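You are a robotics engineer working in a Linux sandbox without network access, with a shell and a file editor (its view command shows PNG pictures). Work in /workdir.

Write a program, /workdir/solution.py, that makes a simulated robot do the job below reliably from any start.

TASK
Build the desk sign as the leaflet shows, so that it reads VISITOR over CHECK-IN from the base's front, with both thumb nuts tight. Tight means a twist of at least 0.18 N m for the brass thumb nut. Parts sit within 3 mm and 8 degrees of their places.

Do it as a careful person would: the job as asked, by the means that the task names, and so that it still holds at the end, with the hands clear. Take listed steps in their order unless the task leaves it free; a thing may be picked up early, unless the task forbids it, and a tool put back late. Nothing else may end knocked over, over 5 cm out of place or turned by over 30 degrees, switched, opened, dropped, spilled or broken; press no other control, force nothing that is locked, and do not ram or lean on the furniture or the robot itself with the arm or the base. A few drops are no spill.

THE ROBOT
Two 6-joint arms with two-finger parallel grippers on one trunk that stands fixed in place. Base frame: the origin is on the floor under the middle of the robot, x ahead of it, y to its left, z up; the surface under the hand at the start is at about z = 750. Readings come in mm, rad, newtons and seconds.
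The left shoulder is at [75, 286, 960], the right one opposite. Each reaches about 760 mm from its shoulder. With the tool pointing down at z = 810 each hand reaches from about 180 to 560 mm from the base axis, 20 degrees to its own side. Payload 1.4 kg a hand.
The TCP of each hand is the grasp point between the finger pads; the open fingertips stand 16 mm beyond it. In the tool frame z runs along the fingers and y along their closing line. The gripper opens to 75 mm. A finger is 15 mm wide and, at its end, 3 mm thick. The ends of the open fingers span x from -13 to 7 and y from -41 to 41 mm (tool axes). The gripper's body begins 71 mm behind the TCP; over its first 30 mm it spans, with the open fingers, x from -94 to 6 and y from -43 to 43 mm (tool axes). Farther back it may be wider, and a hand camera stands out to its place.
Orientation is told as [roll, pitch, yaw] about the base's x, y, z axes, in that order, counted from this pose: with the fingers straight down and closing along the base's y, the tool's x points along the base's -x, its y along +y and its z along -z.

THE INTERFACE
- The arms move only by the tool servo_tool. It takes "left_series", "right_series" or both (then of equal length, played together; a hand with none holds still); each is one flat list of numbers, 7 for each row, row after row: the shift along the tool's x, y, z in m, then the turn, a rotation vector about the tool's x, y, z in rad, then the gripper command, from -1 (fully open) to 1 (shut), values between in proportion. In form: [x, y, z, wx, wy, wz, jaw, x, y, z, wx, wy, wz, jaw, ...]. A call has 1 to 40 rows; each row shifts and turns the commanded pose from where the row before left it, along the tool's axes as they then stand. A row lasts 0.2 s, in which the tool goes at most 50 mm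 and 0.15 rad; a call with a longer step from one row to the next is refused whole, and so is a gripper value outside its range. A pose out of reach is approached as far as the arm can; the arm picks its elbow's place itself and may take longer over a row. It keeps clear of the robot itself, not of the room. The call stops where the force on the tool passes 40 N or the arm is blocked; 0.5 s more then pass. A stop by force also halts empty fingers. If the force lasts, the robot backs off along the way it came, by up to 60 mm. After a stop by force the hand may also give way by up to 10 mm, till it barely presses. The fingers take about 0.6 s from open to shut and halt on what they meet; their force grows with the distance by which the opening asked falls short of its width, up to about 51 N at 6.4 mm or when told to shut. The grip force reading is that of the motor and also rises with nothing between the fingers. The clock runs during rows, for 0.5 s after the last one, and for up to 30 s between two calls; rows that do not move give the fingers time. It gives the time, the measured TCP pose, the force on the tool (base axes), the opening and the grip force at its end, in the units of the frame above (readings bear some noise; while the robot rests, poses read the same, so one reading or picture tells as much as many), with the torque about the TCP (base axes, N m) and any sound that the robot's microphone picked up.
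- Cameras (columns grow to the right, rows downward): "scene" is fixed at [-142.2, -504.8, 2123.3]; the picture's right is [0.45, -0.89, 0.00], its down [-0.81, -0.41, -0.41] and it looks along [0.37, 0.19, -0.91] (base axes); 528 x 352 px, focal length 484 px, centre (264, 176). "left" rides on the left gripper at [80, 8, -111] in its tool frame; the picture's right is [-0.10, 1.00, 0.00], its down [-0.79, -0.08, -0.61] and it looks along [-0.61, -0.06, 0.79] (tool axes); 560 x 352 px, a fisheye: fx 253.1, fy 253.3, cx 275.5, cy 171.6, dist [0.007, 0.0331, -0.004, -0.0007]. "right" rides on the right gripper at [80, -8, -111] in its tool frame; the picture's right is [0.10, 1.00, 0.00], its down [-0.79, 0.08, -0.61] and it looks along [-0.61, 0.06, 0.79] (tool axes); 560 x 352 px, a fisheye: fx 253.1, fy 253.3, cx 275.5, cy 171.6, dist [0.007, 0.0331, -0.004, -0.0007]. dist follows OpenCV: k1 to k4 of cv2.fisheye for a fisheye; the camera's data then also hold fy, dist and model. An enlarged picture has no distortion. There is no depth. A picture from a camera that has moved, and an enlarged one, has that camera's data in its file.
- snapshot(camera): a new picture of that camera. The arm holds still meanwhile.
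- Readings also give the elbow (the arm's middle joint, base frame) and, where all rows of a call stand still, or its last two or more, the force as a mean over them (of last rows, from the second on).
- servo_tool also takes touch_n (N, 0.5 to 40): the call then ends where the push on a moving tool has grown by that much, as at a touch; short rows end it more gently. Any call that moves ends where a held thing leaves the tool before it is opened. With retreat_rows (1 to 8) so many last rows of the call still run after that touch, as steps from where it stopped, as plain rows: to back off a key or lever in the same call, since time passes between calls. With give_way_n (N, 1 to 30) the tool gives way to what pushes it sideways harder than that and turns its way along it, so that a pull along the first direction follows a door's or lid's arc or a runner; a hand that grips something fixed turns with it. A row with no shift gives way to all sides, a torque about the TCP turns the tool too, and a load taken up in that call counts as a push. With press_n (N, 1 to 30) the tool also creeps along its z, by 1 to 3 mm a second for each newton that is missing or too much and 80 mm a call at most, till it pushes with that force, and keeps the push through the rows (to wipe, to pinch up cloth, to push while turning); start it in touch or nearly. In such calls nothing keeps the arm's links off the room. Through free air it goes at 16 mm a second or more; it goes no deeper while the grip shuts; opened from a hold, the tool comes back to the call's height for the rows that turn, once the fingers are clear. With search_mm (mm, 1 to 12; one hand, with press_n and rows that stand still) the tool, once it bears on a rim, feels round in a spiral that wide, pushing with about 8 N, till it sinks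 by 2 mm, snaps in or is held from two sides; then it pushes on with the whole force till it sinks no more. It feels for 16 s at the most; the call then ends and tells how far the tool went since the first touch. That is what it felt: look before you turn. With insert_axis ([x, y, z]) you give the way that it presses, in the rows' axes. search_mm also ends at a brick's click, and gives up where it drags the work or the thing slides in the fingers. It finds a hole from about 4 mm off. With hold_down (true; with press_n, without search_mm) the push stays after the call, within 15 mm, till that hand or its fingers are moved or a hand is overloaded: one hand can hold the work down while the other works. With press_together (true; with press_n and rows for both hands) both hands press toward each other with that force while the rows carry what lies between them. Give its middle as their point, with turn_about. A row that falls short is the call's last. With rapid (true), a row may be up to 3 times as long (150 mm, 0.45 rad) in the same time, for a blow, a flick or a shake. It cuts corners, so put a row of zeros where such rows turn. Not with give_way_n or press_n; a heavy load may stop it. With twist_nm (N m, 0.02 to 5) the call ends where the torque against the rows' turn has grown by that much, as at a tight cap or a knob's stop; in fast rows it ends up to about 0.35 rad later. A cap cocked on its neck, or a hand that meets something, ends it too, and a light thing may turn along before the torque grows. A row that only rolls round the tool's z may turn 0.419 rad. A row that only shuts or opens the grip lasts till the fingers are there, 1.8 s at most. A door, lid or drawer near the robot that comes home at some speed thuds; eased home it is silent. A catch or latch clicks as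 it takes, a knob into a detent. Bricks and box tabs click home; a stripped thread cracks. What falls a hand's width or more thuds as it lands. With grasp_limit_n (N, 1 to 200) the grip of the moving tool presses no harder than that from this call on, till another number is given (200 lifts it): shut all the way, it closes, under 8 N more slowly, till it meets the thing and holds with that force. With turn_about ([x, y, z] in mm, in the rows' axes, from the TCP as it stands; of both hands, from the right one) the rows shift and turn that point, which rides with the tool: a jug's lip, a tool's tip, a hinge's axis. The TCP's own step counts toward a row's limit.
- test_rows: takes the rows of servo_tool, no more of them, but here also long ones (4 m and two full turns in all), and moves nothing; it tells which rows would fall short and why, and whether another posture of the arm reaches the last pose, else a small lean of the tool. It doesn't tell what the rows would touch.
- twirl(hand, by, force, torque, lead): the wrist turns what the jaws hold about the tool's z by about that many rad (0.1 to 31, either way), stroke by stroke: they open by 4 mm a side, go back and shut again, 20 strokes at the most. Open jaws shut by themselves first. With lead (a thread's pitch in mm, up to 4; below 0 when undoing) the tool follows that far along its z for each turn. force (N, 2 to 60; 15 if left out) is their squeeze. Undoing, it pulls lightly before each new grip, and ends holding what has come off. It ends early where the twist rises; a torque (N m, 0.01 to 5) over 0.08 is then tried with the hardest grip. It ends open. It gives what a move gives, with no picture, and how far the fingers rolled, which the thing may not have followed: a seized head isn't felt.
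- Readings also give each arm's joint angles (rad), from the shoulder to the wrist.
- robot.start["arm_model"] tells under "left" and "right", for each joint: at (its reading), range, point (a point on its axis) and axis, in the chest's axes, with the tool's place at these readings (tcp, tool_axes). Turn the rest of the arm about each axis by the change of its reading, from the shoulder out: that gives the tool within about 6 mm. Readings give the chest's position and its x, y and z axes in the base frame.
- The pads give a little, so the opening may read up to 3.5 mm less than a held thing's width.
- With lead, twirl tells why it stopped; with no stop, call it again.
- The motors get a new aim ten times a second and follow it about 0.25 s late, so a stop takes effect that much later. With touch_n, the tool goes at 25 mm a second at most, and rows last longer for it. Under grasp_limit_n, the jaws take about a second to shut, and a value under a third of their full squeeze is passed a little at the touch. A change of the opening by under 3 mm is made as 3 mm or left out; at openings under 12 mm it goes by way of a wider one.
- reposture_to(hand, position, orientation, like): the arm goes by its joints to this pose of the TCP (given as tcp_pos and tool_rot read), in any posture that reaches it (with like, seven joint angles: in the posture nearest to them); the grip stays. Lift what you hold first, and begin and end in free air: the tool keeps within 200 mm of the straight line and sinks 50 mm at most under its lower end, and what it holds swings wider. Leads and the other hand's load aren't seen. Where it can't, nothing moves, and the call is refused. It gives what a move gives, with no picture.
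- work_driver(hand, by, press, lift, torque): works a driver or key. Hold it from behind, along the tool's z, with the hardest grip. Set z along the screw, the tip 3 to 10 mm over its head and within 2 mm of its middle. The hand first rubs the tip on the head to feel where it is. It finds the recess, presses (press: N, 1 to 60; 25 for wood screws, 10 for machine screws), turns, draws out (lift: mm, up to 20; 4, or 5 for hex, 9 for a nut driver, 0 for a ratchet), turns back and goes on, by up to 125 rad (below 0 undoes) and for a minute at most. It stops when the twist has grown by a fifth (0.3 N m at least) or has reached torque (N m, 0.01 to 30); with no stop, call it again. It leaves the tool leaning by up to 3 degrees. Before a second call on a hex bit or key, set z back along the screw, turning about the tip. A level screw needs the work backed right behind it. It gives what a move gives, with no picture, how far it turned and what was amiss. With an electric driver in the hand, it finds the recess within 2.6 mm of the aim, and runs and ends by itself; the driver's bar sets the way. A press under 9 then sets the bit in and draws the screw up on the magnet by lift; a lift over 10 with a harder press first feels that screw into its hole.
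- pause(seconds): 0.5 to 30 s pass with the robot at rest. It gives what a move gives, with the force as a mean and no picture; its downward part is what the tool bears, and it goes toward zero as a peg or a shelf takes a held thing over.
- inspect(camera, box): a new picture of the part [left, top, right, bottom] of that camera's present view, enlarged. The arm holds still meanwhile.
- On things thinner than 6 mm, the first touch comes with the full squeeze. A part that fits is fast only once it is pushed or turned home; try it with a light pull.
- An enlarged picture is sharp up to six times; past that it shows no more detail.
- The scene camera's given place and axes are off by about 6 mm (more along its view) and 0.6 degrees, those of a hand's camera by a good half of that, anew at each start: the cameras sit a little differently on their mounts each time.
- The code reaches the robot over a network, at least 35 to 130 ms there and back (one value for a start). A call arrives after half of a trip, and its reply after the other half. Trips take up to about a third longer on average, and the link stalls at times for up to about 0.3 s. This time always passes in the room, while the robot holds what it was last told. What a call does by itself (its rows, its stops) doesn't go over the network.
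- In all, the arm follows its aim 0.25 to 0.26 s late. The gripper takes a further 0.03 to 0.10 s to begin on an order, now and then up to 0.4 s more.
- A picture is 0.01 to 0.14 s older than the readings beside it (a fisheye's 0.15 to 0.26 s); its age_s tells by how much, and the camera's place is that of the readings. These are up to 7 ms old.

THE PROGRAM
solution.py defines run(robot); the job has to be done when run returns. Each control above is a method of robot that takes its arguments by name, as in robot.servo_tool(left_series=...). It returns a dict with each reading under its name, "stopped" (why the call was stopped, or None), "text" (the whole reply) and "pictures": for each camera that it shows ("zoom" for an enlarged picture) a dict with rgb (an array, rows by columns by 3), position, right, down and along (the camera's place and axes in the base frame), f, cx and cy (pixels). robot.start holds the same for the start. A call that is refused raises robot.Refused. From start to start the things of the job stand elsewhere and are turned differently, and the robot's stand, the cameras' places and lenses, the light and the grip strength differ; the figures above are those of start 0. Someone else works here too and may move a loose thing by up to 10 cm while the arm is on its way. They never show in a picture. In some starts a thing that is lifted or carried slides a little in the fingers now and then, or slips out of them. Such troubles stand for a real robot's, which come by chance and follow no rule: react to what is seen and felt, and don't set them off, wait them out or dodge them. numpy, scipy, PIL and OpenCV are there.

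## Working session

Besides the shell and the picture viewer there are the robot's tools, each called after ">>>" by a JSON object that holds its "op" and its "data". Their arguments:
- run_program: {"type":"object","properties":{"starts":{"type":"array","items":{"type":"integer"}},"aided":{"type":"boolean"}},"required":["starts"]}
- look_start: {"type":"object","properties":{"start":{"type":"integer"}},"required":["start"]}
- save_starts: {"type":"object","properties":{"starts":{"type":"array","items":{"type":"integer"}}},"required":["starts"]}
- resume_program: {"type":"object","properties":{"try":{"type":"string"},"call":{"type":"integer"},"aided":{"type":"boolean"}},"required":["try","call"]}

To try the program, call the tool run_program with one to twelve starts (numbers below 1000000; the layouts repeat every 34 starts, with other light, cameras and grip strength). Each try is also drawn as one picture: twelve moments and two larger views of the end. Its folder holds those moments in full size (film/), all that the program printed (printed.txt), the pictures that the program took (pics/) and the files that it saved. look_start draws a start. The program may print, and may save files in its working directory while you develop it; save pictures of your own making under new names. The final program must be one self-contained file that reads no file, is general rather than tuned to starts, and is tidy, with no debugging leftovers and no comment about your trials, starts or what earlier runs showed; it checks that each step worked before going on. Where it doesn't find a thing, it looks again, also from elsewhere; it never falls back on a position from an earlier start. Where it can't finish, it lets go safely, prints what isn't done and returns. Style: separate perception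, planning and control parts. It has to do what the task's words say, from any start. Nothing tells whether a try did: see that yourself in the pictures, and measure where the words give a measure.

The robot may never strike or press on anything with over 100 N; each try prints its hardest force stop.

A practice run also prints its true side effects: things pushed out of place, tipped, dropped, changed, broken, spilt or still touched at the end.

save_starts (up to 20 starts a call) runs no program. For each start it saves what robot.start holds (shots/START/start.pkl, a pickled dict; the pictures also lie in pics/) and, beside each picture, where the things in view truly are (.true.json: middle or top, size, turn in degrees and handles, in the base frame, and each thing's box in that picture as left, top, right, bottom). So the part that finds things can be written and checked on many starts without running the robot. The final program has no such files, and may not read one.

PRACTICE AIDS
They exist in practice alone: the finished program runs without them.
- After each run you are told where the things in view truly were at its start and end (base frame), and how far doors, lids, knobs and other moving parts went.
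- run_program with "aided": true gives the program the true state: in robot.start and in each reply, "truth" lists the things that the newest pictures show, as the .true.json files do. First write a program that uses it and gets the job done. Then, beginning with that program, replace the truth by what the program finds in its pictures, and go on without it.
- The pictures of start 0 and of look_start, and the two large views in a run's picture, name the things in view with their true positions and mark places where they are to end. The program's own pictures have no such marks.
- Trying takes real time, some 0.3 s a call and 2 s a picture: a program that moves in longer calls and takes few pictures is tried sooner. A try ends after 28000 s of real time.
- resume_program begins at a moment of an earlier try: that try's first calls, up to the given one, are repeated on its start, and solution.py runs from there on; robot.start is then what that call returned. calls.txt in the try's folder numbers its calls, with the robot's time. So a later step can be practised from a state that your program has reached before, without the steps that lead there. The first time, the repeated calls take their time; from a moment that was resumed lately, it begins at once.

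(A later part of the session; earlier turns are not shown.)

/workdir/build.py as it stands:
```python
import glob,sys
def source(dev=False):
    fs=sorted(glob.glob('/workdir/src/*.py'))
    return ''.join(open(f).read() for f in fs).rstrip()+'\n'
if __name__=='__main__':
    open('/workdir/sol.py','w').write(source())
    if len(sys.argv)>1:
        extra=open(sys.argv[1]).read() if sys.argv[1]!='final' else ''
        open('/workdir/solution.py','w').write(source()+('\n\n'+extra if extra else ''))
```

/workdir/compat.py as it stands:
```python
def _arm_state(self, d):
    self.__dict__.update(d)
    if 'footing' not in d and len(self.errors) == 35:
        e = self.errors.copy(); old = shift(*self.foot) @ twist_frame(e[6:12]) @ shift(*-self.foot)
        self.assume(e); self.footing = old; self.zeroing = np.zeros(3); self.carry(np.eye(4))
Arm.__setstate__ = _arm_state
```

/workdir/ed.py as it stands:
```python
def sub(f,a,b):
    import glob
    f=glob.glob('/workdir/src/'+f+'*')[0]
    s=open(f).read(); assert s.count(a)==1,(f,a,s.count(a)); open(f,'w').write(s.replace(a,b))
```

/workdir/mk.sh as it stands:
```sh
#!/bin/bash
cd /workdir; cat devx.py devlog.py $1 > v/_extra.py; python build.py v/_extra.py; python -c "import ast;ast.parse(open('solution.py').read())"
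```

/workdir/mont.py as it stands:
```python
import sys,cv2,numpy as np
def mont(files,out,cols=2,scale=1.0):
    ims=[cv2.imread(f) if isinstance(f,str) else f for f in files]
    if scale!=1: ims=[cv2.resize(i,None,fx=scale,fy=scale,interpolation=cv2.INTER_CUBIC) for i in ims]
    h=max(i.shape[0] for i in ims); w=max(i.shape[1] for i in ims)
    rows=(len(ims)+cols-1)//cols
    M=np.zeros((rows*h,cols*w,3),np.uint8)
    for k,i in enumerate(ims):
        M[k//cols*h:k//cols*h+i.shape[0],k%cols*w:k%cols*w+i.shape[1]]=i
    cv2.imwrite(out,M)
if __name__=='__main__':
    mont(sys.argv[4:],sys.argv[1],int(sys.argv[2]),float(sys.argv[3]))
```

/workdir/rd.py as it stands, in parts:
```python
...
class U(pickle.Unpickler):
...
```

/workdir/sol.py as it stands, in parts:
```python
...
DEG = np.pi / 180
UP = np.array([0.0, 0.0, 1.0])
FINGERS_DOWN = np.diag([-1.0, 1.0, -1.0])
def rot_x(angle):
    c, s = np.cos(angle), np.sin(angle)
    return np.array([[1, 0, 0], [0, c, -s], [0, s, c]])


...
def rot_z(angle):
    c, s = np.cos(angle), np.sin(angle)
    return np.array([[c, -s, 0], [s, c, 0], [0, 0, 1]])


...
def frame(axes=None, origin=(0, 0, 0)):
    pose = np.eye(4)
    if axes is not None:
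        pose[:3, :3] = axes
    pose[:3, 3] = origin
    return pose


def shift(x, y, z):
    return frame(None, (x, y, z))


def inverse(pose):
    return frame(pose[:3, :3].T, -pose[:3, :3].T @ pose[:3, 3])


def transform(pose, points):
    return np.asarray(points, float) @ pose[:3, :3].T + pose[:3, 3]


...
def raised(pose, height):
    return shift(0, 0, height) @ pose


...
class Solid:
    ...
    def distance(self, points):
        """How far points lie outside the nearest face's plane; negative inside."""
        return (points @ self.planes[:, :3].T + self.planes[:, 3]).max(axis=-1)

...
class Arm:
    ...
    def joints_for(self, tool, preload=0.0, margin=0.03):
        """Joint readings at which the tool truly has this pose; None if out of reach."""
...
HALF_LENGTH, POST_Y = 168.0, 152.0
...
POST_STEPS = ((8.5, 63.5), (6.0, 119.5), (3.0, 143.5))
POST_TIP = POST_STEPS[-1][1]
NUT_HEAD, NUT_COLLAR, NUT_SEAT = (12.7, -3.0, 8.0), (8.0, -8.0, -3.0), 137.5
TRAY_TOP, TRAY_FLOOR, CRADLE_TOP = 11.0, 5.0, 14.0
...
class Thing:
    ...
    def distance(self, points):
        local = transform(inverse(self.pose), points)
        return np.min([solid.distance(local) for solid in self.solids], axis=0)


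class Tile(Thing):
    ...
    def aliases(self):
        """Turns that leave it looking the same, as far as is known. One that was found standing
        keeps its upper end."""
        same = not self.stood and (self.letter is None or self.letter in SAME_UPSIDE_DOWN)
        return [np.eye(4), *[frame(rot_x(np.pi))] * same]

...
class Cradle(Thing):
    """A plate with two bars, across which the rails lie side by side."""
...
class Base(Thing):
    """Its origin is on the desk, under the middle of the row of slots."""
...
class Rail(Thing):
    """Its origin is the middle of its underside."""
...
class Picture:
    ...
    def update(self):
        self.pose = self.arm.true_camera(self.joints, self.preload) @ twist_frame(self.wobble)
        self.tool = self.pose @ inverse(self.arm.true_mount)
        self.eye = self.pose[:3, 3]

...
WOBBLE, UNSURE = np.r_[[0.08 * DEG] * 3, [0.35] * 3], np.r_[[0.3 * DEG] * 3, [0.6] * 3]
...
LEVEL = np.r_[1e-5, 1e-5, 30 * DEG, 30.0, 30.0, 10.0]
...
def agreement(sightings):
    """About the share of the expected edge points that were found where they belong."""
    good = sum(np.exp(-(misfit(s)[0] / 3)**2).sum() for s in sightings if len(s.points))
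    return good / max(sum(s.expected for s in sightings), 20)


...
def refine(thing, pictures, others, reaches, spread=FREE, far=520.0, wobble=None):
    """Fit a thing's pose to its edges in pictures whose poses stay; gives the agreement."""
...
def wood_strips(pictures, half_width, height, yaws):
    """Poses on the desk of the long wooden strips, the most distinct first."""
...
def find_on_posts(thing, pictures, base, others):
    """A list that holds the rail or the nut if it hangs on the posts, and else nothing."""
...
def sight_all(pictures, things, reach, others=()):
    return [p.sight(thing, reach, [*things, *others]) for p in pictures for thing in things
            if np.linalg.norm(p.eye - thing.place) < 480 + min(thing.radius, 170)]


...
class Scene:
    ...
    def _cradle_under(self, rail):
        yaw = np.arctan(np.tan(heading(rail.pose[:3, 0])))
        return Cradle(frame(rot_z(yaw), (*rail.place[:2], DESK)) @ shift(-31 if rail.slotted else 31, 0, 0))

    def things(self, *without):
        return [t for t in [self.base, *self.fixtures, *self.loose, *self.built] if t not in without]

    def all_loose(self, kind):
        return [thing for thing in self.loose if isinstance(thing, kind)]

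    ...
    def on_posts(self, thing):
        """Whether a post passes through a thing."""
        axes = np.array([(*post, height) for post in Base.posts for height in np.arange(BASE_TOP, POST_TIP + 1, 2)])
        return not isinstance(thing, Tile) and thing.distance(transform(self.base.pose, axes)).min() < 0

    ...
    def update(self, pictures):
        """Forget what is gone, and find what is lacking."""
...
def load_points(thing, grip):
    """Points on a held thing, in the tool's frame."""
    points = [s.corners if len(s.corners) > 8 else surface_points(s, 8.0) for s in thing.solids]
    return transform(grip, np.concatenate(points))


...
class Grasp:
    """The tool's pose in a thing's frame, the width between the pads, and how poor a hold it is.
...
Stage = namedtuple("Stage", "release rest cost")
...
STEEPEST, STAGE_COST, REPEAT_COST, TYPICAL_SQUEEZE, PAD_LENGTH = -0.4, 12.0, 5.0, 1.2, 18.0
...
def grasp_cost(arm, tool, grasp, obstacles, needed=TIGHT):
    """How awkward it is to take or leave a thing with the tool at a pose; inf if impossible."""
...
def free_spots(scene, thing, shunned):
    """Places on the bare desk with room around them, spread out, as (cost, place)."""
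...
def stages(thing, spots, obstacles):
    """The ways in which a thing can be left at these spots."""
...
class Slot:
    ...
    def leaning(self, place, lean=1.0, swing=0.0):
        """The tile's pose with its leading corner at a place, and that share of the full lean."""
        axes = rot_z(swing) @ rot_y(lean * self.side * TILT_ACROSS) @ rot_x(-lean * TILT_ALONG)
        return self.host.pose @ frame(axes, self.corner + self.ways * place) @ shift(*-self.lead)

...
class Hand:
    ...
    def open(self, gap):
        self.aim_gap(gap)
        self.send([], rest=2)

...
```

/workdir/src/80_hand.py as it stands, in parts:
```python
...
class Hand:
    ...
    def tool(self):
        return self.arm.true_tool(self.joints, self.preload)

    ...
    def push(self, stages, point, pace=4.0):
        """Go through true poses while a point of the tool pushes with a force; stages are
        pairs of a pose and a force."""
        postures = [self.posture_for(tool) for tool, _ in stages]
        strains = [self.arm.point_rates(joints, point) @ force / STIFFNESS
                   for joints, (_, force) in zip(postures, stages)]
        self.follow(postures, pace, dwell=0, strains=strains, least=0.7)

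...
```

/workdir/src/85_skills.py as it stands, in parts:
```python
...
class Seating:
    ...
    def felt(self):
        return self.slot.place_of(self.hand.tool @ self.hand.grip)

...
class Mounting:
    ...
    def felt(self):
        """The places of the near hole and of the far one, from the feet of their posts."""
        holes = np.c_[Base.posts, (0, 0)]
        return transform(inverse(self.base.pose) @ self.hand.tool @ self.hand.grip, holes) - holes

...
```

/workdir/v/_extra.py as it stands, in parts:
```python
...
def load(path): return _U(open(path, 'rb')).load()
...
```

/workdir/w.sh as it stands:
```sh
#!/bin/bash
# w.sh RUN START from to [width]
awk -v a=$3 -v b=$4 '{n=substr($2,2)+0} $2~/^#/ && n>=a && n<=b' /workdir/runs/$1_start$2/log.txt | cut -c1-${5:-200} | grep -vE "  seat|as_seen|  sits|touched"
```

```bash
cd /workdir; cat src/70_plan.py
```

```text
# ======================================================================================
# Planning: free space and routes
# ======================================================================================

APPROACHES, LIFTS = (70.0, 50.0, 35.0), (35.0, 20.0)
TIGHT, ROOMY, GUARD = 2.0, 16.0, 8.0
LEVERS = np.array([400.0, 400.0, 350.0, 240.0, 170.0, 60.0])
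CARRY_POSTURE = np.array([0.0, 0.1, 1.6, np.pi - 1.7, 0.0, 0.0])


def surface_points(solid, step):
    """Points on the faces of a solid that is a box, or two rectangles joined by planes."""
    corners = solid.corners.reshape(2, 2, 2, 3)
    shares = [np.linspace(0, 1, int(np.abs(np.diff(corners, axis=k)).max() / step) + 2) for k in range(3)]
    weights = [np.c_[1 - share, share] for share in shares]
    points = np.einsum("ia,jb,kc,abcx->ijkx", *weights, corners)
    outer = np.ones(points.shape[:3], bool)
    outer[1:-1, 1:-1, 1:-1] = False
    return points[outer]


@functools.lru_cache(maxsize=None)
def gripper_points(gap):
    """Points on the fingers, the body, the wrist and the camera, in the tool's frame."""
    *fingers, body, wrist = gripper_solids(gap)
    camera = [Solid.box((-12, -14, -130), (66, 14, -113)), Solid.box((64, -24, -141), (101, 24, -103))]
    rings = [circle(32, z, 12, (-44, 0)) for z in range(-200, -101, 25)]
    return np.concatenate([*(surface_points(finger, 7.0) for finger in fingers),
                           *(surface_points(piece, 9.0) for piece in [body, *camera]), *rings])


def load_points(thing, grip):
    """Points on a held thing, in the tool's frame."""
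    points = [s.corners if len(s.corners) > 8 else surface_points(s, 8.0) for s in thing.solids]
    return transform(grip, np.concatenate(points))


class Obstacles:
    """The desk and the convex pieces of some things, for quick questions of distance."""

    def __init__(self, things):
        pieces = [(thing.pose, solid) for thing in things for solid in thing.bulk]
        corners = [transform(pose, solid.corners) for pose, solid in pieces]
        self.low, self.high = np.array([(c.min(0), c.max(0)) for c in corners]).transpose(1, 0, 2)
        self.planes = [solid.planes @ inverse(pose) for pose, solid in pieces]

    def clearance(self, points, limit=40.0):
        """The least distance from the points to anything, up to a limit."""
        low, high = points.min(0), points.max(0)
        room = min(limit, low[2] - DESK)
        gaps = np.maximum(self.low - high, low - self.high).max(1)
        for k in np.flatnonzero(gaps < max(room, 0)):
            reach = max(room, 0)
            near = points[points[:, 2] < self.high[k, 2] + reach]
            near = near[np.all((near > self.low[k] - reach) & (near < self.high[k] + reach), 1)]
            if len(near):
                room = min(room, (near @ self.planes[k][:, :3].T + self.planes[k][:, 3]).max(1).min())
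        return room

    def room(self, tool, read, points, limit=40.0):
        """The same for points of a tool. The robot itself keeps a margin from its stand, and in
        that goes by the pose that it reads."""
        guarded = Stand.solids[0].distance(transform(read, points)).min() - GUARD
        return self.clearance(transform(tool, points), min(limit, guarded))

    def allow_links(self, arm, joints):
        skeleton = arm.skeleton(joints)
        return self.clearance(np.r_[np.linspace(skeleton[1], skeleton[2], 6), skeleton[3:]], 51.0) > 50

    def allow(self, arm, joints, points, needed):
        """Whether a posture keeps the tool's points that far from all, and the links clear."""
        return (self.room(arm.true_tool(joints), arm.forward(joints), points, needed + 1) > needed
                and self.allow_links(arm, joints))

    def allow_leg(self, arm, start, end, points, needed):
        """The same for the straight way between two postures."""
        count = int(np.abs((end - start) * [500, 500, 450, 300, 250, 200]).max() / 12) + 2
        way = np.linspace(start, end, count)[np.argsort(np.arange(count) * 0.618 % 1)]
        return all(self.allow(arm, joints, points, needed) for joints in way)


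def backed(tool, distance):
    return tool @ shift(0, 0, -distance)


def roomy_along(arm, joints, path, points, obstacles):
    """The postures of a path that are in roomy space, as far as it is no tighter than its start;
    each with its number."""
    needed = min(obstacles.room(arm.true_tool(joints), arm.forward(joints), points) - 1.5, ROOMY)
    for number, posture in enumerate(path):
        if posture is None or arm.room(posture) < 0.01 or not obstacles.allow_leg(
                arm, joints, posture, points, needed):
            return
        if obstacles.allow(arm, posture, points, ROOMY):
            yield number, posture
        joints = posture


def ways_up(arm, joints, points, obstacles):
    """Ways upward from a posture into roomy space, as (cost, postures)."""
    tool, heights = arm.true_tool(joints), (20, 45, 75, 110, 150, 190)
    inward = -unit(np.r_[(tool[:3, 3] - arm.foot)[:2], 0])
    ways = [(0.0, [joints])] if obstacles.allow(arm, joints, points, ROOMY) else []
    for lean in (0.0, 0.7, -0.4):
        path = (arm.joints_for(shift(*(height * (UP + lean * inward))) @ tool) for height in heights)
        ways += [(heights[k] * (1 + abs(lean)), [joints, posture])
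                 for k, posture in roomy_along(arm, joints, path, points, obstacles)]
    for cost, way in list(ways):
        high = CARRY_POSTURE.copy()
        high[[0, 5]] = way[-1][[0, 5]]
        ways.append((cost + 400, [*way, high]))
    return ways


def ways_out(arm, joints, points, obstacles):
    """Ways that first leave a posture in any direction and then go upward."""
    ways = ways_up(arm, joints, points, obstacles)
    directions = unit(np.random.default_rng(0).normal((0, -0.7, 0, 0, 0, 0), 1, (150, 6))) / LEVERS
    paths = (joints + np.outer((15, 35, 60, 90), direction) for direction in directions)
    exits = (found[-1][1] for found in (list(roomy_along(arm, joints, path, points, obstacles))
                                        for path in paths) if found)
    for posture in itertools.islice(exits, 4):
        ways += [(cost + 100, [joints, *way]) for cost, way in ways_up(arm, posture, points, obstacles)]
    return ways


def plan_route(arm, start, goal, points, obstacles):
    """The lowest clear route between two postures, as a list of postures; None if none."""
    @functools.lru_cache(maxsize=None)
    def clear(first, second):
        return obstacles.allow_leg(arm, np.array(first), np.array(second), points, ROOMY)

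    for escapes in (ways_up, ways_out):
        pairs = itertools.product(*(escapes(arm, end, points, obstacles) for end in (start, goal)))
        for (_, up), (_, down) in sorted(pairs, key=lambda pair: pair[0][0] + pair[1][0]):
            legs = [*(way[-2:] for way in (up, down) if way[-1][1] == CARRY_POSTURE[1]), (up[-1], down[-1])]
            if all(clear(*map(tuple, leg)) for leg in legs):
                return [*up[1:], *down[::-1]]
    return None


# ======================================================================================
# Planning: where to look from
# ======================================================================================

SURVEY = {
    "left": [(440, 220, 975, 95, 0, -10), (270, 160, 985, 75, 0, 0), (380, 40, 975, 40, 0, -12),
             (290, 30, 985, -15, 0, -10), (260, 130, 960, -80, 0, 0), (450, 130, 960, -90, -15, 10),
             (460, 330, 975, -95, 10, 0), (260, 400, 975, -85, 0, 0), (240, 330, 985, -20, 0, 0)],
    "right": [(290, -230, 985, 0, 0, 0), (250, -60, 975, 30, -8, 0), (400, -120, 975, -60, 0, 15),
              (430, -330, 965, -105, 0, 0), (260, -380, 985, -100, 10, 0), (400, -500, 965, -115, 0, 10),
              (220, -560, 975, -50, -5, 0), (260, -660, 975, 35, 0, 0), (470, -540, 975, 65, 5, -12),
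              (250, -440, 960, 75, -10, 0), (430, -300, 950, 95, 0, 0), (330, -140, 945, 100, -20, 0),
              (250, -230, 985, 115, 10, -15)]}
PARKED = {"left": (200, 520, 985, 55), "right": (200, -520, 985, -55)}

Target = namedtuple("Target", "thing points normal facing used apart")


def read_posture(arm, place):
    """The joints for a place given as x, y, z and yaw, pitch, roll in degrees."""
    return arm.backward(tool_down(place[:3], *np.array(place[3:]) * DEG))


def survey_postures(arm, attempt):
    """High postures from which one arm sees its half of the desk; others at each attempt."""
    change = np.array([0.1 * np.sin(2.2 * attempt), 0, 0.03 * (attempt % 3), 0, 0, 0])
    postures = [read_posture(arm, place) + change for place in SURVEY[arm.side]]
    return [joints * [1, 1, 1, 1, 1, 1 - 0.25 * (attempt % 2)] for joints in postures]


def face_target(tile, used):
    """A tile's letter face, to be seen from ahead, and not again from the places used."""
    return Target(tile, transform(tile.pose, face_points((9, 13))[::13, ::18].reshape(-1, 3)),
                  -tile.pose[:3, 0], (0.4, 1.0), used, 15 * DEG)


def spot_target(thing, place, size, used):
    """What is at a place, to be seen aslant from above, and from another side than before."""
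    return Target(thing, place + np.r_[circle(size, 4, 4), [(0, 0, 4)]], UP, (0.55, 0.93), used, 40 * DEG)


class Lookouts:
    """Postures all over the desk from which one arm's camera can look."""

    def __init__(self, arm, lens, base):
        self.arm, self.lens = arm, lens
        reaches = [arm.backward(tool_down((60 + out, arm.foot[1], height), 0, pitch * DEG))
                   for out in (170, 250, 330, 400, 460, 520) for height in (860, 940)
                   for pitch in (-25, 0, 20)]
        postures = np.array([joints + np.array([azimuth, 0, 0, 0, 0, spin]) * DEG for joints in reaches
                             for azimuth in range(-72, 73, 12) for spin in range(-108, 109, 36)])
        postures = postures[arm.room(postures) > 0.05]
        tools = np.array([arm.true_tool(joints) for joints in postures])
        x, y = tools[:, :2, 3].T
        keep = (x > 170) & (x < base.place[0] + 190) & (np.abs(y - base.place[1]) < 520)
        keep &= y * np.sign(arm.foot[1]) > -220
        self.postures, self.cameras = postures[keep], tools[keep] @ arm.true_mount

    def worths(self, target):
        """How well each lookout shows a target, if nothing is in between."""
        eyes, middle = self.cameras[:, :3, 3], target.points.mean(0)
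        local = np.einsum("npi,nij->npj", target.points - eyes[:, None], self.cameras[:, :3, :3])
        good = self.lens.shows_at("open", self.lens.pixels(local))[0].all(1)
        good &= (unit(local)[..., 2] > 0.68).all(1)
        ways, distance = unit(eyes - middle), np.linalg.norm(eyes - middle, axis=1)
        facing = ways @ target.normal
        good &= (facing > target.facing[0]) & (facing < target.facing[1]) & (distance < 520)
        for eye in target.used:
            good &= ways @ unit(eye - middle) < np.cos(target.apart)
        return good * (1 + np.minimum(facing, 0.7) * 250 / np.maximum(distance, 200))

    def choose(self, targets, scene, joints):
        """The best lookout for these targets: its score, its posture and the targets it shows."""
        worths = np.array([self.worths(target) for target in targets]).T
        effort = (np.abs(self.postures - joints) * [0.4, 0.3, 0.3, 0.2, 0.2, 0.15]).max(1)
        hopes = np.where(worths.any(1), worths.sum(1) - effort, -np.inf)
        obstacles, best = Obstacles(scene.things()), (-np.inf, None, [])
        for k in np.argsort(-hopes)[:300]:
            if hopes[k] <= best[0]:
                break
            if obstacles.allow(self.arm, self.postures[k], gripper_points(MAX_GAP), 30.0):
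                view = self.lens.seen_from(self.postures[k])
                shown = [i for i in np.flatnonzero(worths[k])
                         if not view.hidden(targets[i].points, scene.things(targets[i].thing), 1.5).any()]
                score = worths[k, shown].sum() - effort[k]
                if shown and score > best[0]:
                    best = score, self.postures[k], [targets[i] for i in shown]
        return best
```

```bash
cd /workdir; ./w.sh 040 82 655 750 170 | grep -v REPLY | head -40; cat pc.py; python pc.py 2 040_start82:664,679,681,683 | tail -1
```

```text
 1312.0 #655 STEP put_rail False
 1312.0 #655  pick right Rail@[ 403 -250  764] [ 402.8 -249.9  764. ] z[-0. -0.  1.] yaw1 w28 z[ 0.  0. -1.] tip[   0. -115.   -6.] c0.0
 1319.6 #657   confirm Rail@[ 404 -250  764] fit 0.94 [ 0.  -0.  -0.1  0.9  0.3 -0.3] OK 1
 1325.9 #662   in hand fit 0.92 (tool axes) [ 0.  -0.5 -0.3  1.2  0.5 -0.6]
 1325.9 #662   held gap 27.4
 1332.2 #665   in hand fit 0.74 (tool axes) [ 0.1 -0.4 -0.2  1.3  0.4 -0.6]
 1339.0 #668   mount [ -0.5  -1.8 138.3  -1.3  -2.8 162.5] gap 27.4
 1342.6 #669   mount [ -0.4  -0.1 138.8  -0.6  -0.1 139.3] gap 27.3
 1345.6 #670   mount [  0.1  -0.1 138.    2.9  -0.1 138.2] gap 27.3
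 1349.3 #672   mount [ -0.2  -1.  122.1   1.4  -1.  121.5] gap 27.3
 1359.0 #677   rise Rail@[ 309 -250  869] 0.6 fit 0.85
 1362.5 #679   rise Rail@[ 309 -250  869] 5.1 fit 0.44
 1365.3 #681   rise Rail@[ 309 -250  869] inf fit 0.20
 1368.6 #683   rise Rail@[ 309 -250  869] inf fit 0.19
 1368.6 #683 TROUBLE the rail doesn't sit on its seat Rail@[ 309 -250  869] < put_rail work run <module> _run_code _run_module_as_main
 1368.6 #683 STEP recover
 1373.1 #686  search Rail [ 308.9  -249.59  869.5 ]
 1373.1 #686  survey
 1446.3 #732  now ['Nut@[ 325 -502  771]', 'Nut@[336  -9 771]', 'Rail@[ 311 -249  880]']
 1446.3 #732 STEP put_rail False
 1446.3 #732  pick right Rail@[ 311 -249  880] [ 310.7 -249.   880. ] z[-0.06  0.07  1.  ] yaw-1 w28 z[ 0.  0. -1.] tip[   0. -115.   -6.] c0.0
 1458.9 #734   confirm Rail@[ 311 -249  880] fit 0.38 [0. 0. 0. 0. 0. 0.] NOT THERE 1
 1465.5 #738   confirm Rail@[ 313 -248  880] fit 0.83 [ 0.  -0.  -0.5  1.9  1.1  0.4] OK 2
 1481.0 #744   held gap 27.3
 1485.6 #747   in hand fit 0.71 (tool axes) [-0.   0.1  0.2  0.8 -0.2 -0.4]
# pc.py RUN_startS cols call...  : the program's own pictures by call number
import sys,glob,re,cv2,numpy as np
from mont import mont
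def picfile(d,call):
    calls=[l.split() for l in open(f'runs/{d}/calls.txt') if l[0].isdigit()]
    shots=[int(c[0]) for c in calls if c[3] in('inspect','snapshot')]
    fs=sorted((int(re.search(r'pics/(\d+)_',f).group(1)),f) for f in glob.glob(f'runs/{d}/pics/*.png'))
    fs=[f for n,f in fs if n>0]
    k=min(range(len(shots)),key=lambda i:abs(shots[i]-call))
    return fs[k] if len(fs)==len(shots) else (len(fs),len(shots))
if __name__=='__main__':
    cols=int(sys.argv[1]); ims=[]
    for a in sys.argv[2:]:
        d,cs=a.split(':')
        for c in cs.split(','):
            f=picfile(d,int(c)); print(a,c,f); im=cv2.imread(f); w=1400//cols
            im=cv2.resize((255*(im/255.)**.8).astype('u1'),(w,int(w*im.shape[0]/im.shape[1]))); cv2.putText(im,f'{d} {c}',(3,12),0,.45,(0,255,255)); ims.append(im)
    mont(ims,'v/a.png',cols)
040_start82:664,679,681,683 683 runs/040_start82/pics/740_zoom.png
```

View /workdir/v/a.png

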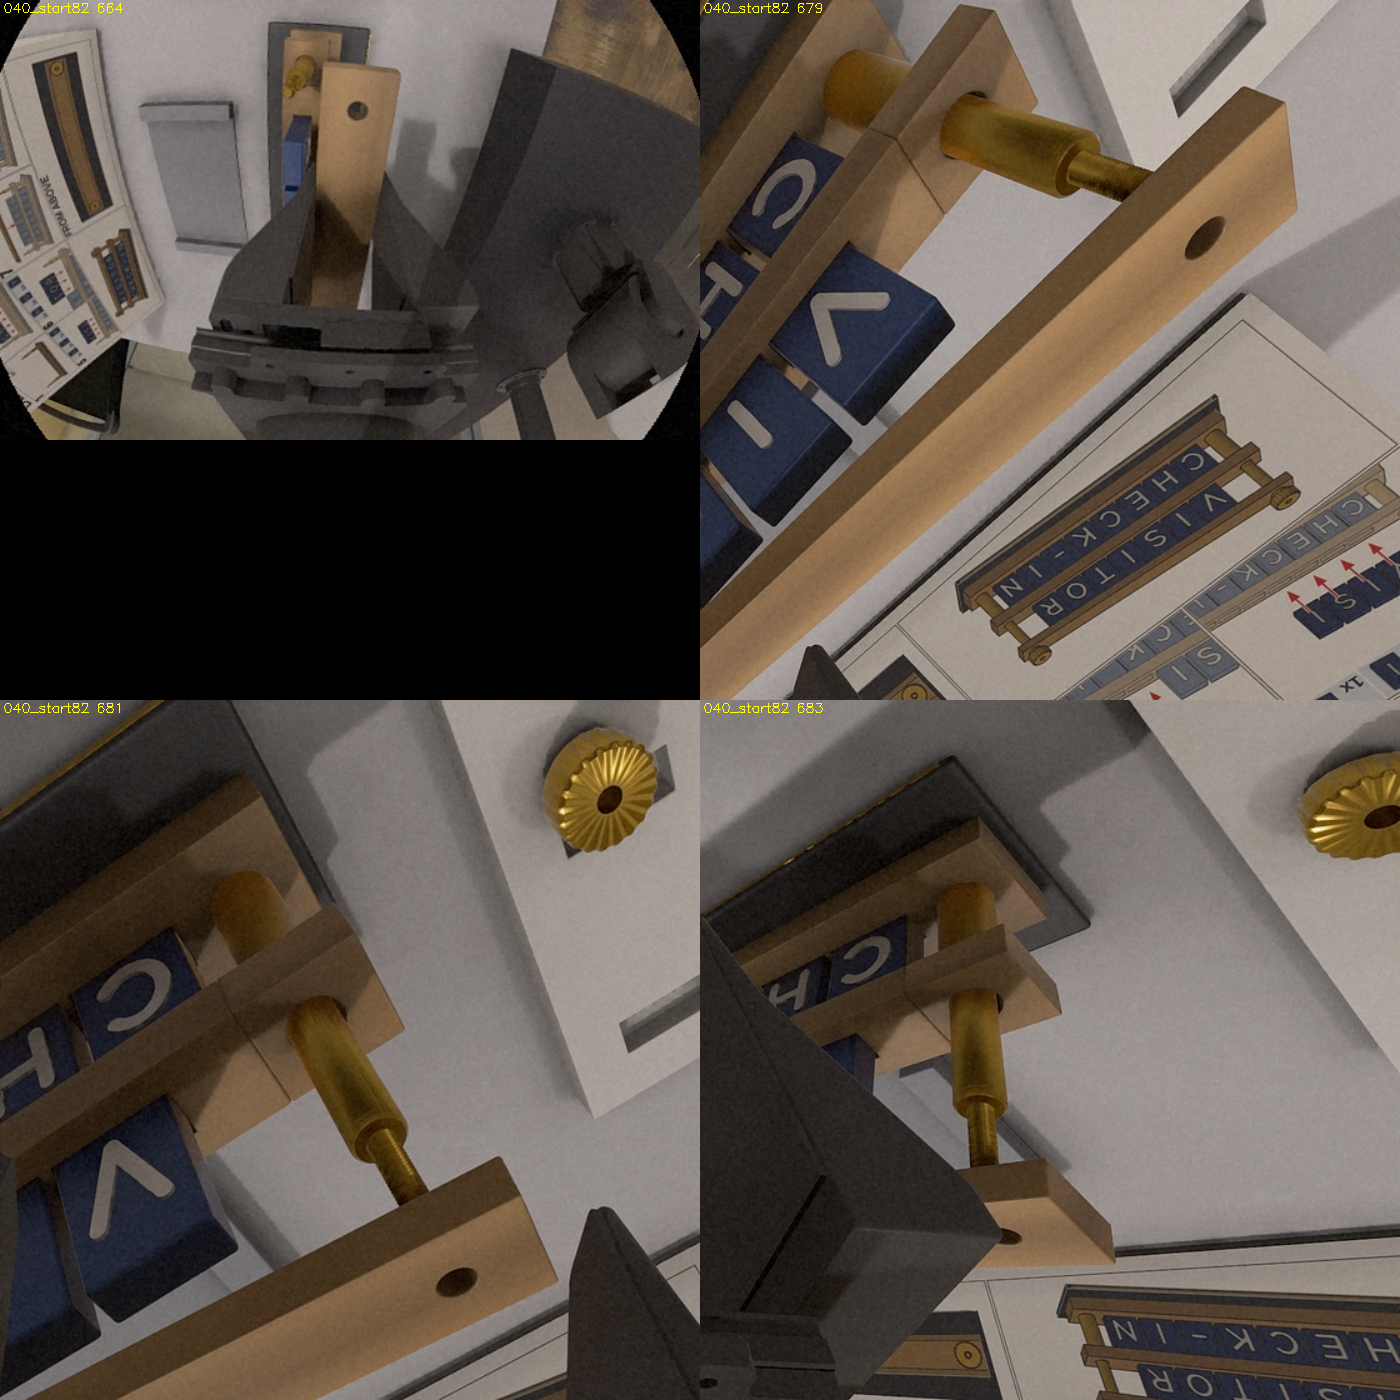

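```bash
cd /workdir; ./mk.sh e8.py >/dev/null; python build.py; cat jb.py; cat src/45_adjust.py | sed -n 1,156p; ls runs/040_start82/k*update*
```

```text
from rd import *
import zlib, io
def jload(path):
    job=U(io.BytesIO(zlib.decompress(open(path,'rb').read()))).load(); return job

# ======================================================================================
# Perception: fitting arms and things to what is seen
# ======================================================================================

# How far a picture's pose may be off: in the survey to which the arm is fitted, and elsewhere.
WOBBLE, UNSURE = np.r_[[0.08 * DEG] * 3, [0.35] * 3], np.r_[[0.3 * DEG] * 3, [0.6] * 3]
FREE = np.r_[[30 * DEG] * 3, [30.0] * 3]
LEVEL = np.r_[1e-5, 1e-5, 30 * DEG, 30.0, 30.0, 10.0]
ON_LEVEL = np.r_[LEVEL[:5], 1e-3]
UPRIGHT = np.r_[0.3 * DEG, 0.3 * DEG, 30 * DEG, 30.0, 30.0, 3.0]
SPOT_HEIGHT, SPOT_SPREAD = DESK + 28, 6.0


def spread_along(pose, spread):
    """A spread that is given in a pose's own axes."""
    return np.kron(np.eye(2), pose[:3, :3]) * spread


def misfit(sighting):
    """Errors of a sighting, and how they change with the camera's and the thing's twist."""
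    picture, thing = sighting.picture, sighting.thing
    world = transform(thing.pose, sighting.points)
    local = (world - picture.eye) @ picture.pose[:3, :3]
    normals = sighting.normals / np.linalg.norm(local, axis=1, keepdims=True)
    turned = normals @ picture.pose[:3, :3].T
    return ((normals * local).sum(1), -np.c_[np.cross(local, normals), normals],
            np.c_[np.cross(world - thing.place, turned), turned])


def agreement(sightings):
    """About the share of the expected edge points that were found where they belong."""
    good = sum(np.exp(-(misfit(s)[0] / 3)**2).sum() for s in sightings if len(s.points))
    return good / max(sum(s.expected for s in sightings), 20)


def adjust(sightings, loose, arms=(), wobble=WOBBLE, rounds=4, tolerance=1.5):
    """Robust least squares over arm errors, single pictures' poses and things' poses.

    `loose` maps each thing that may move to its expected pose and the spread about it: six
    numbers for the base's axes, or a matrix whose columns are the twists of one spread.
    """
    loose = {thing: (pose, np.diag(spread) if spread.ndim == 1 else spread)
             for thing, (pose, spread) in loose.items()}
    sightings = [s for s in sightings if len(s.points)]
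    pictures = [] if wobble is None else list(dict.fromkeys(s.picture for s in sightings))
    columns, size = {}, 0
    for key, count in [*((a, len(Arm.SPREAD)) for a in arms), *((k, 6) for k in [*pictures, *loose])]:
        columns[key] = np.arange(size, size + count)
        size += count
    for _ in range(rounds):
        matrix, gradient = np.eye(size), np.zeros(size)
        for arm in arms:
            gradient[columns[arm]] = (arm.errors - Arm.TYPICAL) / Arm.SPREAD
        for picture in pictures:
            gradient[columns[picture]] = picture.wobble / wobble
        for thing, (expected, spread) in loose.items():
            gradient[columns[thing]] = np.linalg.solve(spread, difference(expected, thing.pose))
        for sighting in sightings:
            picture, thing = sighting.picture, sighting.thing
            errors, by_camera, by_thing = misfit(sighting)
            blocks = []
            if isinstance(thing, Fingertips):
                blocks.append((columns[picture.arm][Arm.MOUNT], by_camera * Arm.SPREAD[Arm.MOUNT]))
            else:
                if picture in columns:
                    blocks.append((columns[picture], by_camera * wobble))
                if picture.arm in columns:
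                    if picture.response is None:
                        picture.response = picture.arm.camera_response(picture.joints, picture.preload)
                    blocks.append((columns[picture.arm], by_camera @ picture.response))
                if thing in loose:
                    blocks.append((columns[thing], by_thing @ loose[thing][1]))
            if not blocks:
                continue
            index = np.concatenate([b[0] for b in blocks])
            slopes = np.concatenate([b[1] for b in blocks], axis=1)
            weighted = slopes.T / (1 + (errors / tolerance)**2)
            matrix[np.ix_(index, index)] += weighted @ slopes
            gradient[index] += weighted @ errors
        step = -np.linalg.solve(matrix, gradient)
        for arm in arms:
            arm.assume(arm.errors + step[columns[arm]] * Arm.SPREAD)
        for picture in pictures:
            picture.wobble = picture.wobble + step[columns[picture]] * wobble
            picture.update()
        for thing, (_, spread) in loose.items():
            thing.pose = nudged(thing.pose, spread @ step[columns[thing]])


def refine(thing, pictures, others, reaches, spread=FREE, far=520.0, wobble=None):
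    """Fit a thing's pose to its edges in pictures whose poses stay; gives the agreement."""
    pictures = [copy.copy(p) for p in pictures if np.linalg.norm(p.eye - thing.place) < far]
    expected, sightings = thing.pose, []
    for reach in reaches:
        sightings = [p.sight(thing, reach, others) for p in pictures]
        adjust(sightings, {thing: (expected, spread)}, wobble=wobble, rounds=3, tolerance=max(1.5, reach))
    return agreement(sightings)


def sight_fingers(arm, pictures):
    """Fit the camera's mount to the fingers, which stay dark while all else changes."""
    picture = copy.copy(pictures[0])
    picture.rgb = np.sort([p.rgb for p in pictures], axis=0)[-2]
    for reach in (9, 5, 2.5, 1.5):
        sighting = picture.sight(Fingertips(picture), reach)
        adjust([sighting], {}, [arm], tolerance=max(1.5, 2 * reach))
    for other in pictures:
        other.update()
    return sighting


def tile_spots(picture):
    """Middles of the blue patches that have a tile's size, as pixels."""
    count, labels, stats, middles = cv2.connectedComponentsWithStats(picture.mask("blue"))
    cut = np.bincount(labels[picture.mask("open") == 0], minlength=count) > 0
    distance = np.linalg.norm(picture.on_level(middles, SPOT_HEIGHT) - picture.eye, axis=1)
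    area = stats[:, cv2.CC_STAT_AREA] * (distance / picture.focal[0])**2
    return middles[~cut & (distance < 520) & (area > 250) & (area < 2200)]


def align_roughly(arm, pictures):
    """Fit an arm's errors so that the tiles fall on the same spots in all its pictures."""
    spots = [tile_spots(p) for p in pictures]
    owner = np.concatenate([np.full(len(s), i) for i, s in enumerate(spots)])
    responses = [p.pose[:3, :3] @ arm.camera_response(p.joints, p.preload).reshape(2, 3, -1)
                 for p in pictures]
    free = np.ones(len(Arm.SPREAD), bool)
    free[Arm.MOUNT] = False
    rise = np.zeros(len(owner))
    for width in (22, 18, 15, 12, 10, 8, 6, 5, 4, 4, 3, 3):
        places, slopes, leans = [], [], []
        for picture, pixels, (turn, move) in zip(pictures, spots, responses):
            rays = picture.on_level(pixels, SPOT_HEIGHT) - picture.eye
            motion = move + np.cross(turn.T, rays[:, None]).transpose(0, 2, 1)
            motion -= (rays / rays[:, 2:])[:, :, None] * motion[:, 2:]
            places.append((picture.eye + rays)[:, :2])
            slopes.append(motion[:, :2] * free)
            leans.append(SPOT_SPREAD * rays[:, :2] / rays[:, 2:])
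        places, slopes, leans = map(np.concatenate, (places, slopes, leans))
        lifted = places + leans * rise[:, None]
        first, second = cKDTree(lifted).query_pairs(3 * width, output_type="ndarray").T
        weights = np.exp(-((lifted[first] - lifted[second])**2).sum(1) / (2 * width**2))
        weights *= owner[first] != owner[second]
        links = coo_matrix((weights > 0.3, (first, second)), (len(owner),) * 2).toarray()
        count, group = connected_components(links, directed=False)
        slopes = np.concatenate([slopes, leans[:, :, None] * np.eye(count)[group][:, None]], axis=2)
        slopes = slopes[first] - slopes[second]
        weighted = (slopes * weights[:, None, None] / (3 * width**2)).reshape(-1, slopes.shape[2]).T
        matrix = np.eye(len(weighted)) + weighted @ slopes.reshape(-1, len(weighted))
        gradient = np.r_[free * (arm.errors - Arm.TYPICAL) / Arm.SPREAD, np.zeros(count)]
        step = -np.linalg.solve(matrix, gradient + weighted @ (places[first] - places[second]).ravel())
        arm.assume(arm.errors + step[:len(free)] * Arm.SPREAD)
        rise = step[len(free):][group]
        for picture in pictures:
            picture.update()
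runs/040_start82/k0732_update.pkl
runs/040_start82/k0815_update.pkl
runs/040_start82/k0873_update.pkl
runs/040_start82/k0919_update.pkl
runs/040_start82/k0968_update.pkl
runs/040_start82/k1017_update.pkl
runs/040_start82/k1066_update.pkl
runs/040_start82/k1115_update.pkl
```

```bash
cd /workdir; cat rd.py | head -30; cat > q40.py <<'EOF'
from rd import *
import sol, glob
from sol import *
for f in sorted(glob.glob('runs/040_start82/k*update.pkl')):
    sc,*pics=U(open(f,'rb')).load()
    base=sc.base; others=[t for t in sc.things() if not (isinstance(t,Rail) and not t.slotted)]
    r=Rail(None,False)
    def pose(near,far): return base.pose@frame(rot_x((far-near)/(2*POST_Y)),(near+far)/2*UP)
    out=[]
    for near,far in ((119.5,119.5),(119.5,140.5),(119.5,143.5),(126.5,140.5)):
        r.pose=pose(near,far); out.append(round(agreement(sight_all(pics,[r],4,others)),2))
    res=[]
    for spread,reach,wob in ((np.r_[2*DEG,2*DEG,.3*DEG,1,1,4],(4,3,2),UNSURE),(np.r_[2*DEG,2*DEG,.6*DEG,2,1,4],(5,4,3,2),UNSURE),(np.r_[1*DEG,.3*DEG,.6*DEG,2,1,3],(5,4,3,2),2*UNSURE)):
        r.pose=pose(119.5,143.5); fit=refine(r,pics,others,reach,spread,650,wob)
        h=transform(inverse(base.pose)@r.pose,np.c_[Base.posts,(0,0)])
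        res.append(f'{fit:.2f} {h[:,[0,2]].ravel().round(1)} roll {r.pose[2,0]:.2f}')
    print(f[-16:-11],len(pics),out,*res,sep=' | ')
EOF
python q40.py
```

```text
from off import *
import glob
import sol as S
exec(open("/workdir/compat.py").read())
class U(pickle.Unpickler):
    def find_class(s,m,n): return getattr(sol,n) if hasattr(sol,n) and m in('sol','__main__','solution') else super().find_class(m,n)
    def persistent_load(s,n): return getattr(sol,n)
def sload(s):
    return U(open(sorted(glob.glob(f'runs/*_start{s}/survey*.pkl'))[-1],'rb')).load()
def tletter(s,place):
    T=[t for t in truth(s%34) if 'tile' in t['name']]; t=min(T,key=lambda t:np.linalg.norm(place-t['centre']))
    if np.linalg.norm(place-t['centre'])>18: return None,None
    return ('-' if 'dash' in t['name'] else t['name'].split()[1].upper()),t
if __name__=='__main__':
    ims=[]
    for s in map(int,sys.argv[1:]):
        D=sload(s); sc=D['scene']
        for t,pose,p in D['reads']:
            seen=Tile(pose); f=refine(seen,[p],sc.things(t),(4,2),np.r_[[1*DEG]*3,2.,2.,1.]); v,d=face_view(p,seen.pose,sc.things(t))
            im=np.zeros((200,130,3),'u1')
            if v is not None:
                sco=sorted((cv2.matchTemplate(np.rot90(v,2*tu).copy(),glyph(l),cv2.TM_CCOEFF_NORMED).max(),l,tu) for l in STROKES for tu in range(1+(l not in SAME_UPSIDE_DOWN)))
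                w=cv2.resize(np.clip(v*220/np.percentile(v,99),0,255).astype('u1'),None,fx=2,fy=2); im[:w.shape[0],:w.shape[1]]=w[...,None]
                cv2.putText(im,f'{sco[-1][1]}{sco[-1][0]:.2f} {sco[-2][1]}{sco[-2][0]:.2f}',(0,170),0,.45,(0,255,255)); cv2.putText(im,f'{tletter(s,t.place)[0]} d{d:.1f} m{marking(v):.2f}',(0,190),0,.45,(0,255,255))
            else: cv2.putText(im,f'{tletter(s,t.place)[0]} none',(0,190),0,.45,(0,255,255))
            ims.append(im)
    mont(ims,'v/a.png',11)
k0732 | 22 | [0.21, 0.22, 0.22, 0.21] | 0.83 [ -0.2 119.3   5.7 142.9] roll -0.07 | 0.82 [ -0.2 119.3   5.7 143. ] roll -0.07 | 0.82 [  2.6 119.    7.8 142.6] roll -0.02
k0815 | 22 | [0.26, 0.3, 0.32, 0.21] | 0.86 [ -0.7 119.8   4.8 142.4] roll -0.13 | 0.86 [ -0.5 119.8   5.  142.4] roll -0.12 | 0.84 [  3.1 119.8   8.3 142.5] roll -0.04
k0873 | 22 | [0.26, 0.25, 0.25, 0.2] | 0.79 [ -1.8 119.7   4.4 142.6] roll -0.13 | 0.79 [ -1.8 119.5   4.7 142.2] roll -0.13 | 0.79 [  2.1 118.9   7.9 141.3] roll -0.03
k0919 | 22 | [0.22, 0.25, 0.24, 0.16] | 0.79 [ -1.4 119.6   5.6 143.4] roll -0.14 | 0.80 [ -1.2 119.7   6.5 143.3] roll -0.14 | 0.77 [  3.3 120.2  10.6 145.7] roll -0.03
k0968 | 22 | [0.23, 0.2, 0.22, 0.19] | 0.80 [ -1.  119.9   6.4 142.7] roll -0.13 | 0.80 [ -0.9 119.9   6.7 142.7] roll -0.13 | 0.78 [  2.5 118.8   9.8 142.1] roll -0.04
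k1017 | 22 | [0.22, 0.25, 0.24, 0.16] | 0.78 [ -1.  119.6   6.6 143.4] roll -0.14 | 0.81 [ -0.7 119.6   7.1 143. ] roll -0.14 | 0.77 [  3.1 120.5  10.1 144.9] roll -0.03
k1066 | 22 | [0.26, 0.25, 0.26, 0.21] | 0.83 [ -1.2 119.8   6.3 142.8] roll -0.13 | 0.79 [ -1.7 119.7   4.7 142.7] roll -0.13 | 0.79 [  3.  118.9   8.4 141.3] roll -0.03
k1115 | 22 | [0.23, 0.25, 0.27, 0.18] | 0.75 [ -0.7 119.3   6.4 142.5] roll -0.14 | 0.82 [ -0.6 119.4   7.2 142.2] roll -0.14 | 0.73 [  3.3 119.4  10.1 142.8] roll -0.04
```

```bash
cd /workdir; cat > /tmp/p2.py <<'EOF'
from ed import sub
sub('85', '''        for width in (8, 13):
            self.push([self.tool(level - 6, level - 9, swing=swing) for swing in (width, -width, 0)])
            if self.felt()[1, 2] < level - 4:
                return abs(self.felt()[1, 0]) < 10
        return False
''', '''        for width, along in ((8, 0), (12, 1), (15, -1)):
            self.push([self.tool(level - 6, level - 9, (0, along), swing) for swing in (width, -width, 0)])
            if self.felt()[1, 2] < level - 8.5:
                break
        return self.felt()[1, 2] < level - 4 and abs(self.felt()[1, 0]) < 10
''')
sub('50', '''def find_rails(pictures, base):
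    """The rails that lie about: for each kind the one that fits best."""
    found = {}
    for pose in wood_strips(pictures, 14, 20, np.arange(-90, 90, 1.5) * DEG):
        if np.abs(transform(inverse(base.pose), pose[:3, 3])[0]) < 25:
            continue
        rails = [Rail(raised(pose, 14), slotted) for slotted in (False, True)]
        fits = [refine(rail, pictures, [base], (8, 5, 3, 2), LEVEL, 650) for rail in rails]
        slotted = int(fits[1] > 0.6 and fits[1] > fits[0] - 0.15)
        if fits[slotted] > max(0.5, found.get(slotted, (0,))[0]):
            found[slotted] = fits[slotted], rails[slotted]
    return [rail for _, rail in found.values()]
''', '''def rail_strips(pictures, base):
    """Likely poses of rails that lie about."""
    return [raised(pose, CRADLE_TOP) for pose in wood_strips(pictures, 14, 20, np.arange(-90, 90, 1.5) * DEG)
            if abs(transform(inverse(base.pose), pose[:3, 3])[0]) > 25]


def find_rails(pictures, base):
    """The rails that lie level: for each kind the one that fits best."""
    found = {}
    for pose in rail_strips(pictures, base):
        rails = [Rail(pose, slotted) for slotted in (False, True)]
        fits = [refine(rail, pictures, [base], (8, 5, 3, 2), LEVEL, 650) for rail in rails]
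        slotted = int(fits[1] > 0.6 and fits[1] > fits[0] - 0.15)
        if fits[slotted] > max(0.5, found.get(slotted, (0,))[0]):
            found[slotted] = fits[slotted], rails[slotted]
    return [rail for _, rail in found.values()]


def best_fit(thing, starts, pictures, others, least):
    """A list that holds the thing as it fits best from one of these starts, each a pose, a spread
    and a handicap; an empty one if it fits no better than `least`."""
    def fit_from(start):
        thing.pose, spread, handicap = start
        return refine(thing, pictures, others, (8, 5, 3, 2), spread, 650, UNSURE) - handicap, thing.pose

    fit, thing.pose = max(map(fit_from, starts), key=lambda result: result[0], default=(0.0, None))
    return [thing] * bool(fit > least)


def find_stray_rail(rail, pictures, base, others):
    """A list that holds the rail if it lies anywhere but at another's place, level or leaning."""
    poses = [pose for pose in rail_strips(pictures, base)
             if all(other.distance(pose[:3, 3]) > 5 for other in others if isinstance(other, Rail))]
    starts = [(pose, *freedom) for pose in poses for freedom in ((LEVEL, 0.0), (LEANING, 0.06))]
    return best_fit(rail, starts, pictures, others, 0.45)
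''')
sub('50', '''    if isinstance(thing, Nut):
        poses = [shift(*post, height) for post in Base.posts for height in NUT_SEAT + np.arange(0, 15, 3.5)]
        poses = [pose for pose in poses if all(other.distance(transform(base.pose @ pose, (8, 0, 0))) > 0
                                               for other in others if isinstance(other, Nut))]
    else:
        heights = np.arange(thing.seat, POST_TIP, 7.0)
        poses = [frame(rot_x((far - near) / (2 * POST_Y)), (near + far) / 2 * UP)
                 for near in heights for far in heights if abs(far - near) < 40]
    if not poses:
        return []
    thing.pose = base.pose @ max(poses, key=agreement_at)
    spread = np.r_[2 * DEG, 2 * DEG, 0.3 * DEG, 1.0, 1.0, 4.0]
    return [thing] if refine(thing, pictures, others, (4, 3, 2), spread, 650, UNSURE) > 0.55 else []
''', '''    def spanning(heights):
        return [frame(rot_x((far - near) / (2 * POST_Y)), (near + far) / 2 * UP)
                for near in heights for far in heights if abs(far - near) < 60]

    if isinstance(thing, Nut):
        poses = [shift(*post, height) for post in Base.posts for height in NUT_SEAT + np.arange(0, 15, 3.5)]
        poses = [pose for pose in poses if all(other.distance(transform(base.pose @ pose, (8, 0, 0))) > 0
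                                               for other in others if isinstance(other, Nut))]
        steps = []
    else:
        poses = spanning(np.arange(thing.seat, POST_TIP, 7.0))
        steps = spanning([top for _, top in POST_STEPS if top >= thing.seat])
    spread = np.r_[2 * DEG, 2 * DEG, 0.5 * DEG, 1.5, 1.0, 4.0]
    starts = [(base.pose @ pose, spread, 0.0) for pose in sorted(poses, key=agreement_at)[-1:] + steps]
    return best_fit(thing, starts, pictures, others, 0.55)
''')
sub('45', '''ON_LEVEL = np.r_[LEVEL[:5], 1e-3]
''', '''ON_LEVEL, LEANING = np.r_[LEVEL[:5], 1e-3], np.r_[8 * DEG, 8 * DEG, LEVEL[2:]]
''')
sub('60', '''            self.loose += (find_on_posts(Rail(None, slotted), pictures, self.base, self.things())
                           or [rail for rail in find_rails(pictures, self.base) if rail.slotted == slotted])
''', '''            arguments = Rail(None, slotted), pictures, self.base, self.things()
            self.loose += find_on_posts(*arguments) or find_stray_rail(*arguments)
''')
sub('60', '''        self.fixtures += [self.stand, *map(self._cradle_under, self.all_loose(Rail))]
''', '''        self.cradles = [self._cradle_under(rail) for rail in self.all_loose(Rail)]
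        self.fixtures += [self.stand, *self.cradles]
''')
sub('60', "@ shift(-31 if rail.slotted else 31, 0, 0))", "@ shift(Cradle.lanes[not rail.slotted], 0, 0))")
sub('30', '''    radius = 115.0
''', '''    radius, lanes = 115.0, (-31, 31)
''')
sub('75', '''    """Grasps across a rail near its right end, with the camera on that end's side."""
    return [Grasp(shift(0, -along, depth) @ frame(rot_x(tilt * DEG) @ rot_z(np.pi / 2) @ FINGERS_DOWN)
                  @ shift(0, 0, -16), 28.0, abs(along - 115) / 12 + abs(tilt) / 20 + cost)
            for along in (70, 85, 100, 115, 124) for tilt in (-10, 0, 10, 20, 30)
            for depth, cost in ((-6, 0.0), (-2, 1.0), (2.5, 3.0))]
''', '''    """Grasps across a rail, with the camera toward its right end: near that end, for putting it
    over the posts, and elsewhere or shallow, for getting it out of a corner."""
    def grasp(along, tilt, height, cost):
        axes = rot_x(tilt * DEG) @ rot_z(np.pi / 2) @ FINGERS_DOWN
        return Grasp(frame(axes, (0, -along, height)) @ shift(0, 0, -16), 28.0, abs(tilt) / 20 + cost)

    deep, shallow = ((-6, 0.0), (-2, 1.0), (2.5, 3.0)), ((5, 5.0), (7, 8.0))
    return [*(grasp(along, tilt, height, cost + abs(along - 115) / 12) for along in (70, 85, 100, 115, 124)
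              for tilt in (-10, 0, 10, 20, 30) for height, cost in deep),
            *(grasp(along, tilt, height, cost + 4 + (along / 90)**2) for along in (-158, -115, -50, 0, 50, 130, 158)
              for tilt in (-20, 0, 20) for height, cost in deep[1:] + shallow)]
''')
sub('75', '''def stages(thing, spots, obstacles):
    """The ways in which a thing can be left at these spots."""
''', '''def stages(thing, spots, cradles, obstacles):
    """The ways in which a thing can be left at these spots; a rail also on its cradle."""
''')
sub('75', '''        points = load_points(thing, shift(0, 0, 8))
        found = [s for s in found if''', '''        lanes = [cradle.pose @ shift(x, 0, CRADLE_TOP) @ alias
                 for cradle in cradles for x in cradle.lanes for alias in thing.aliases]
        found += [Stage(pose, pose, STAGE_COST) for pose in lanes]
        points = load_points(thing, shift(0, 0, 8))
        found = [s for s in found if''')
sub('75', "self.aliases = np.array(thing.aliases)", "self.aliases = np.array(thing.aliases[:1 if scene.on_posts(thing) else None])")
sub('75', "stages(thing, free_spots(scene, thing, shunned), self.obstacles)", "stages(thing, free_spots(scene, thing, shunned), scene.cradles, self.obstacles)")
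sub('75', '''    if arm.joints_for(tools[1], margin=0.08) is None:
        return np.inf
    return grasp_cost(arm, tools[0], grasp, obstacles)''', '''    tip = transform(grasp.tool, (0, 0, 16))
    if not (-125 < tip[1] < -65 and tip[2] < 3) or arm.joints_for(tools[1], margin=0.08) is None:
        return np.inf
    return grasp_cost(arm, tools[0], grasp, obstacles)''')
EOF
python /tmp/p2.py; python build.py; cat compat.py; ls runs/040_start70/job*|tail -20
```

```text
def _arm_state(self, d):
    self.__dict__.update(d)
    if 'footing' not in d and len(self.errors) == 35:
        e = self.errors.copy(); old = shift(*self.foot) @ twist_frame(e[6:12]) @ shift(*-self.foot)
        self.assume(e); self.footing = old; self.zeroing = np.zeros(3); self.carry(np.eye(4))
Arm.__setstate__ = _arm_state
runs/040_start70/job0389.pkl
runs/040_start70/job0422.pkl
runs/040_start70/job0443.pkl
runs/040_start70/job0468.pkl
runs/040_start70/job0493.pkl
runs/040_start70/job0562.pkl
runs/040_start70/job0610.pkl
runs/040_start70/job0631.pkl
runs/040_start70/job0656.pkl
runs/040_start70/job0664.pkl
runs/040_start70/job0674.pkl
runs/040_start70/job0724.pkl
runs/040_start70/job0747.pkl
runs/040_start70/job0796.pkl
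runs/040_start70/job0845.pkl
runs/040_start70/job0894.pkl
runs/040_start70/job0943.pkl
runs/040_start70/job0992.pkl
runs/040_start70/job1041.pkl
runs/040_start70/job1090.pkl
```

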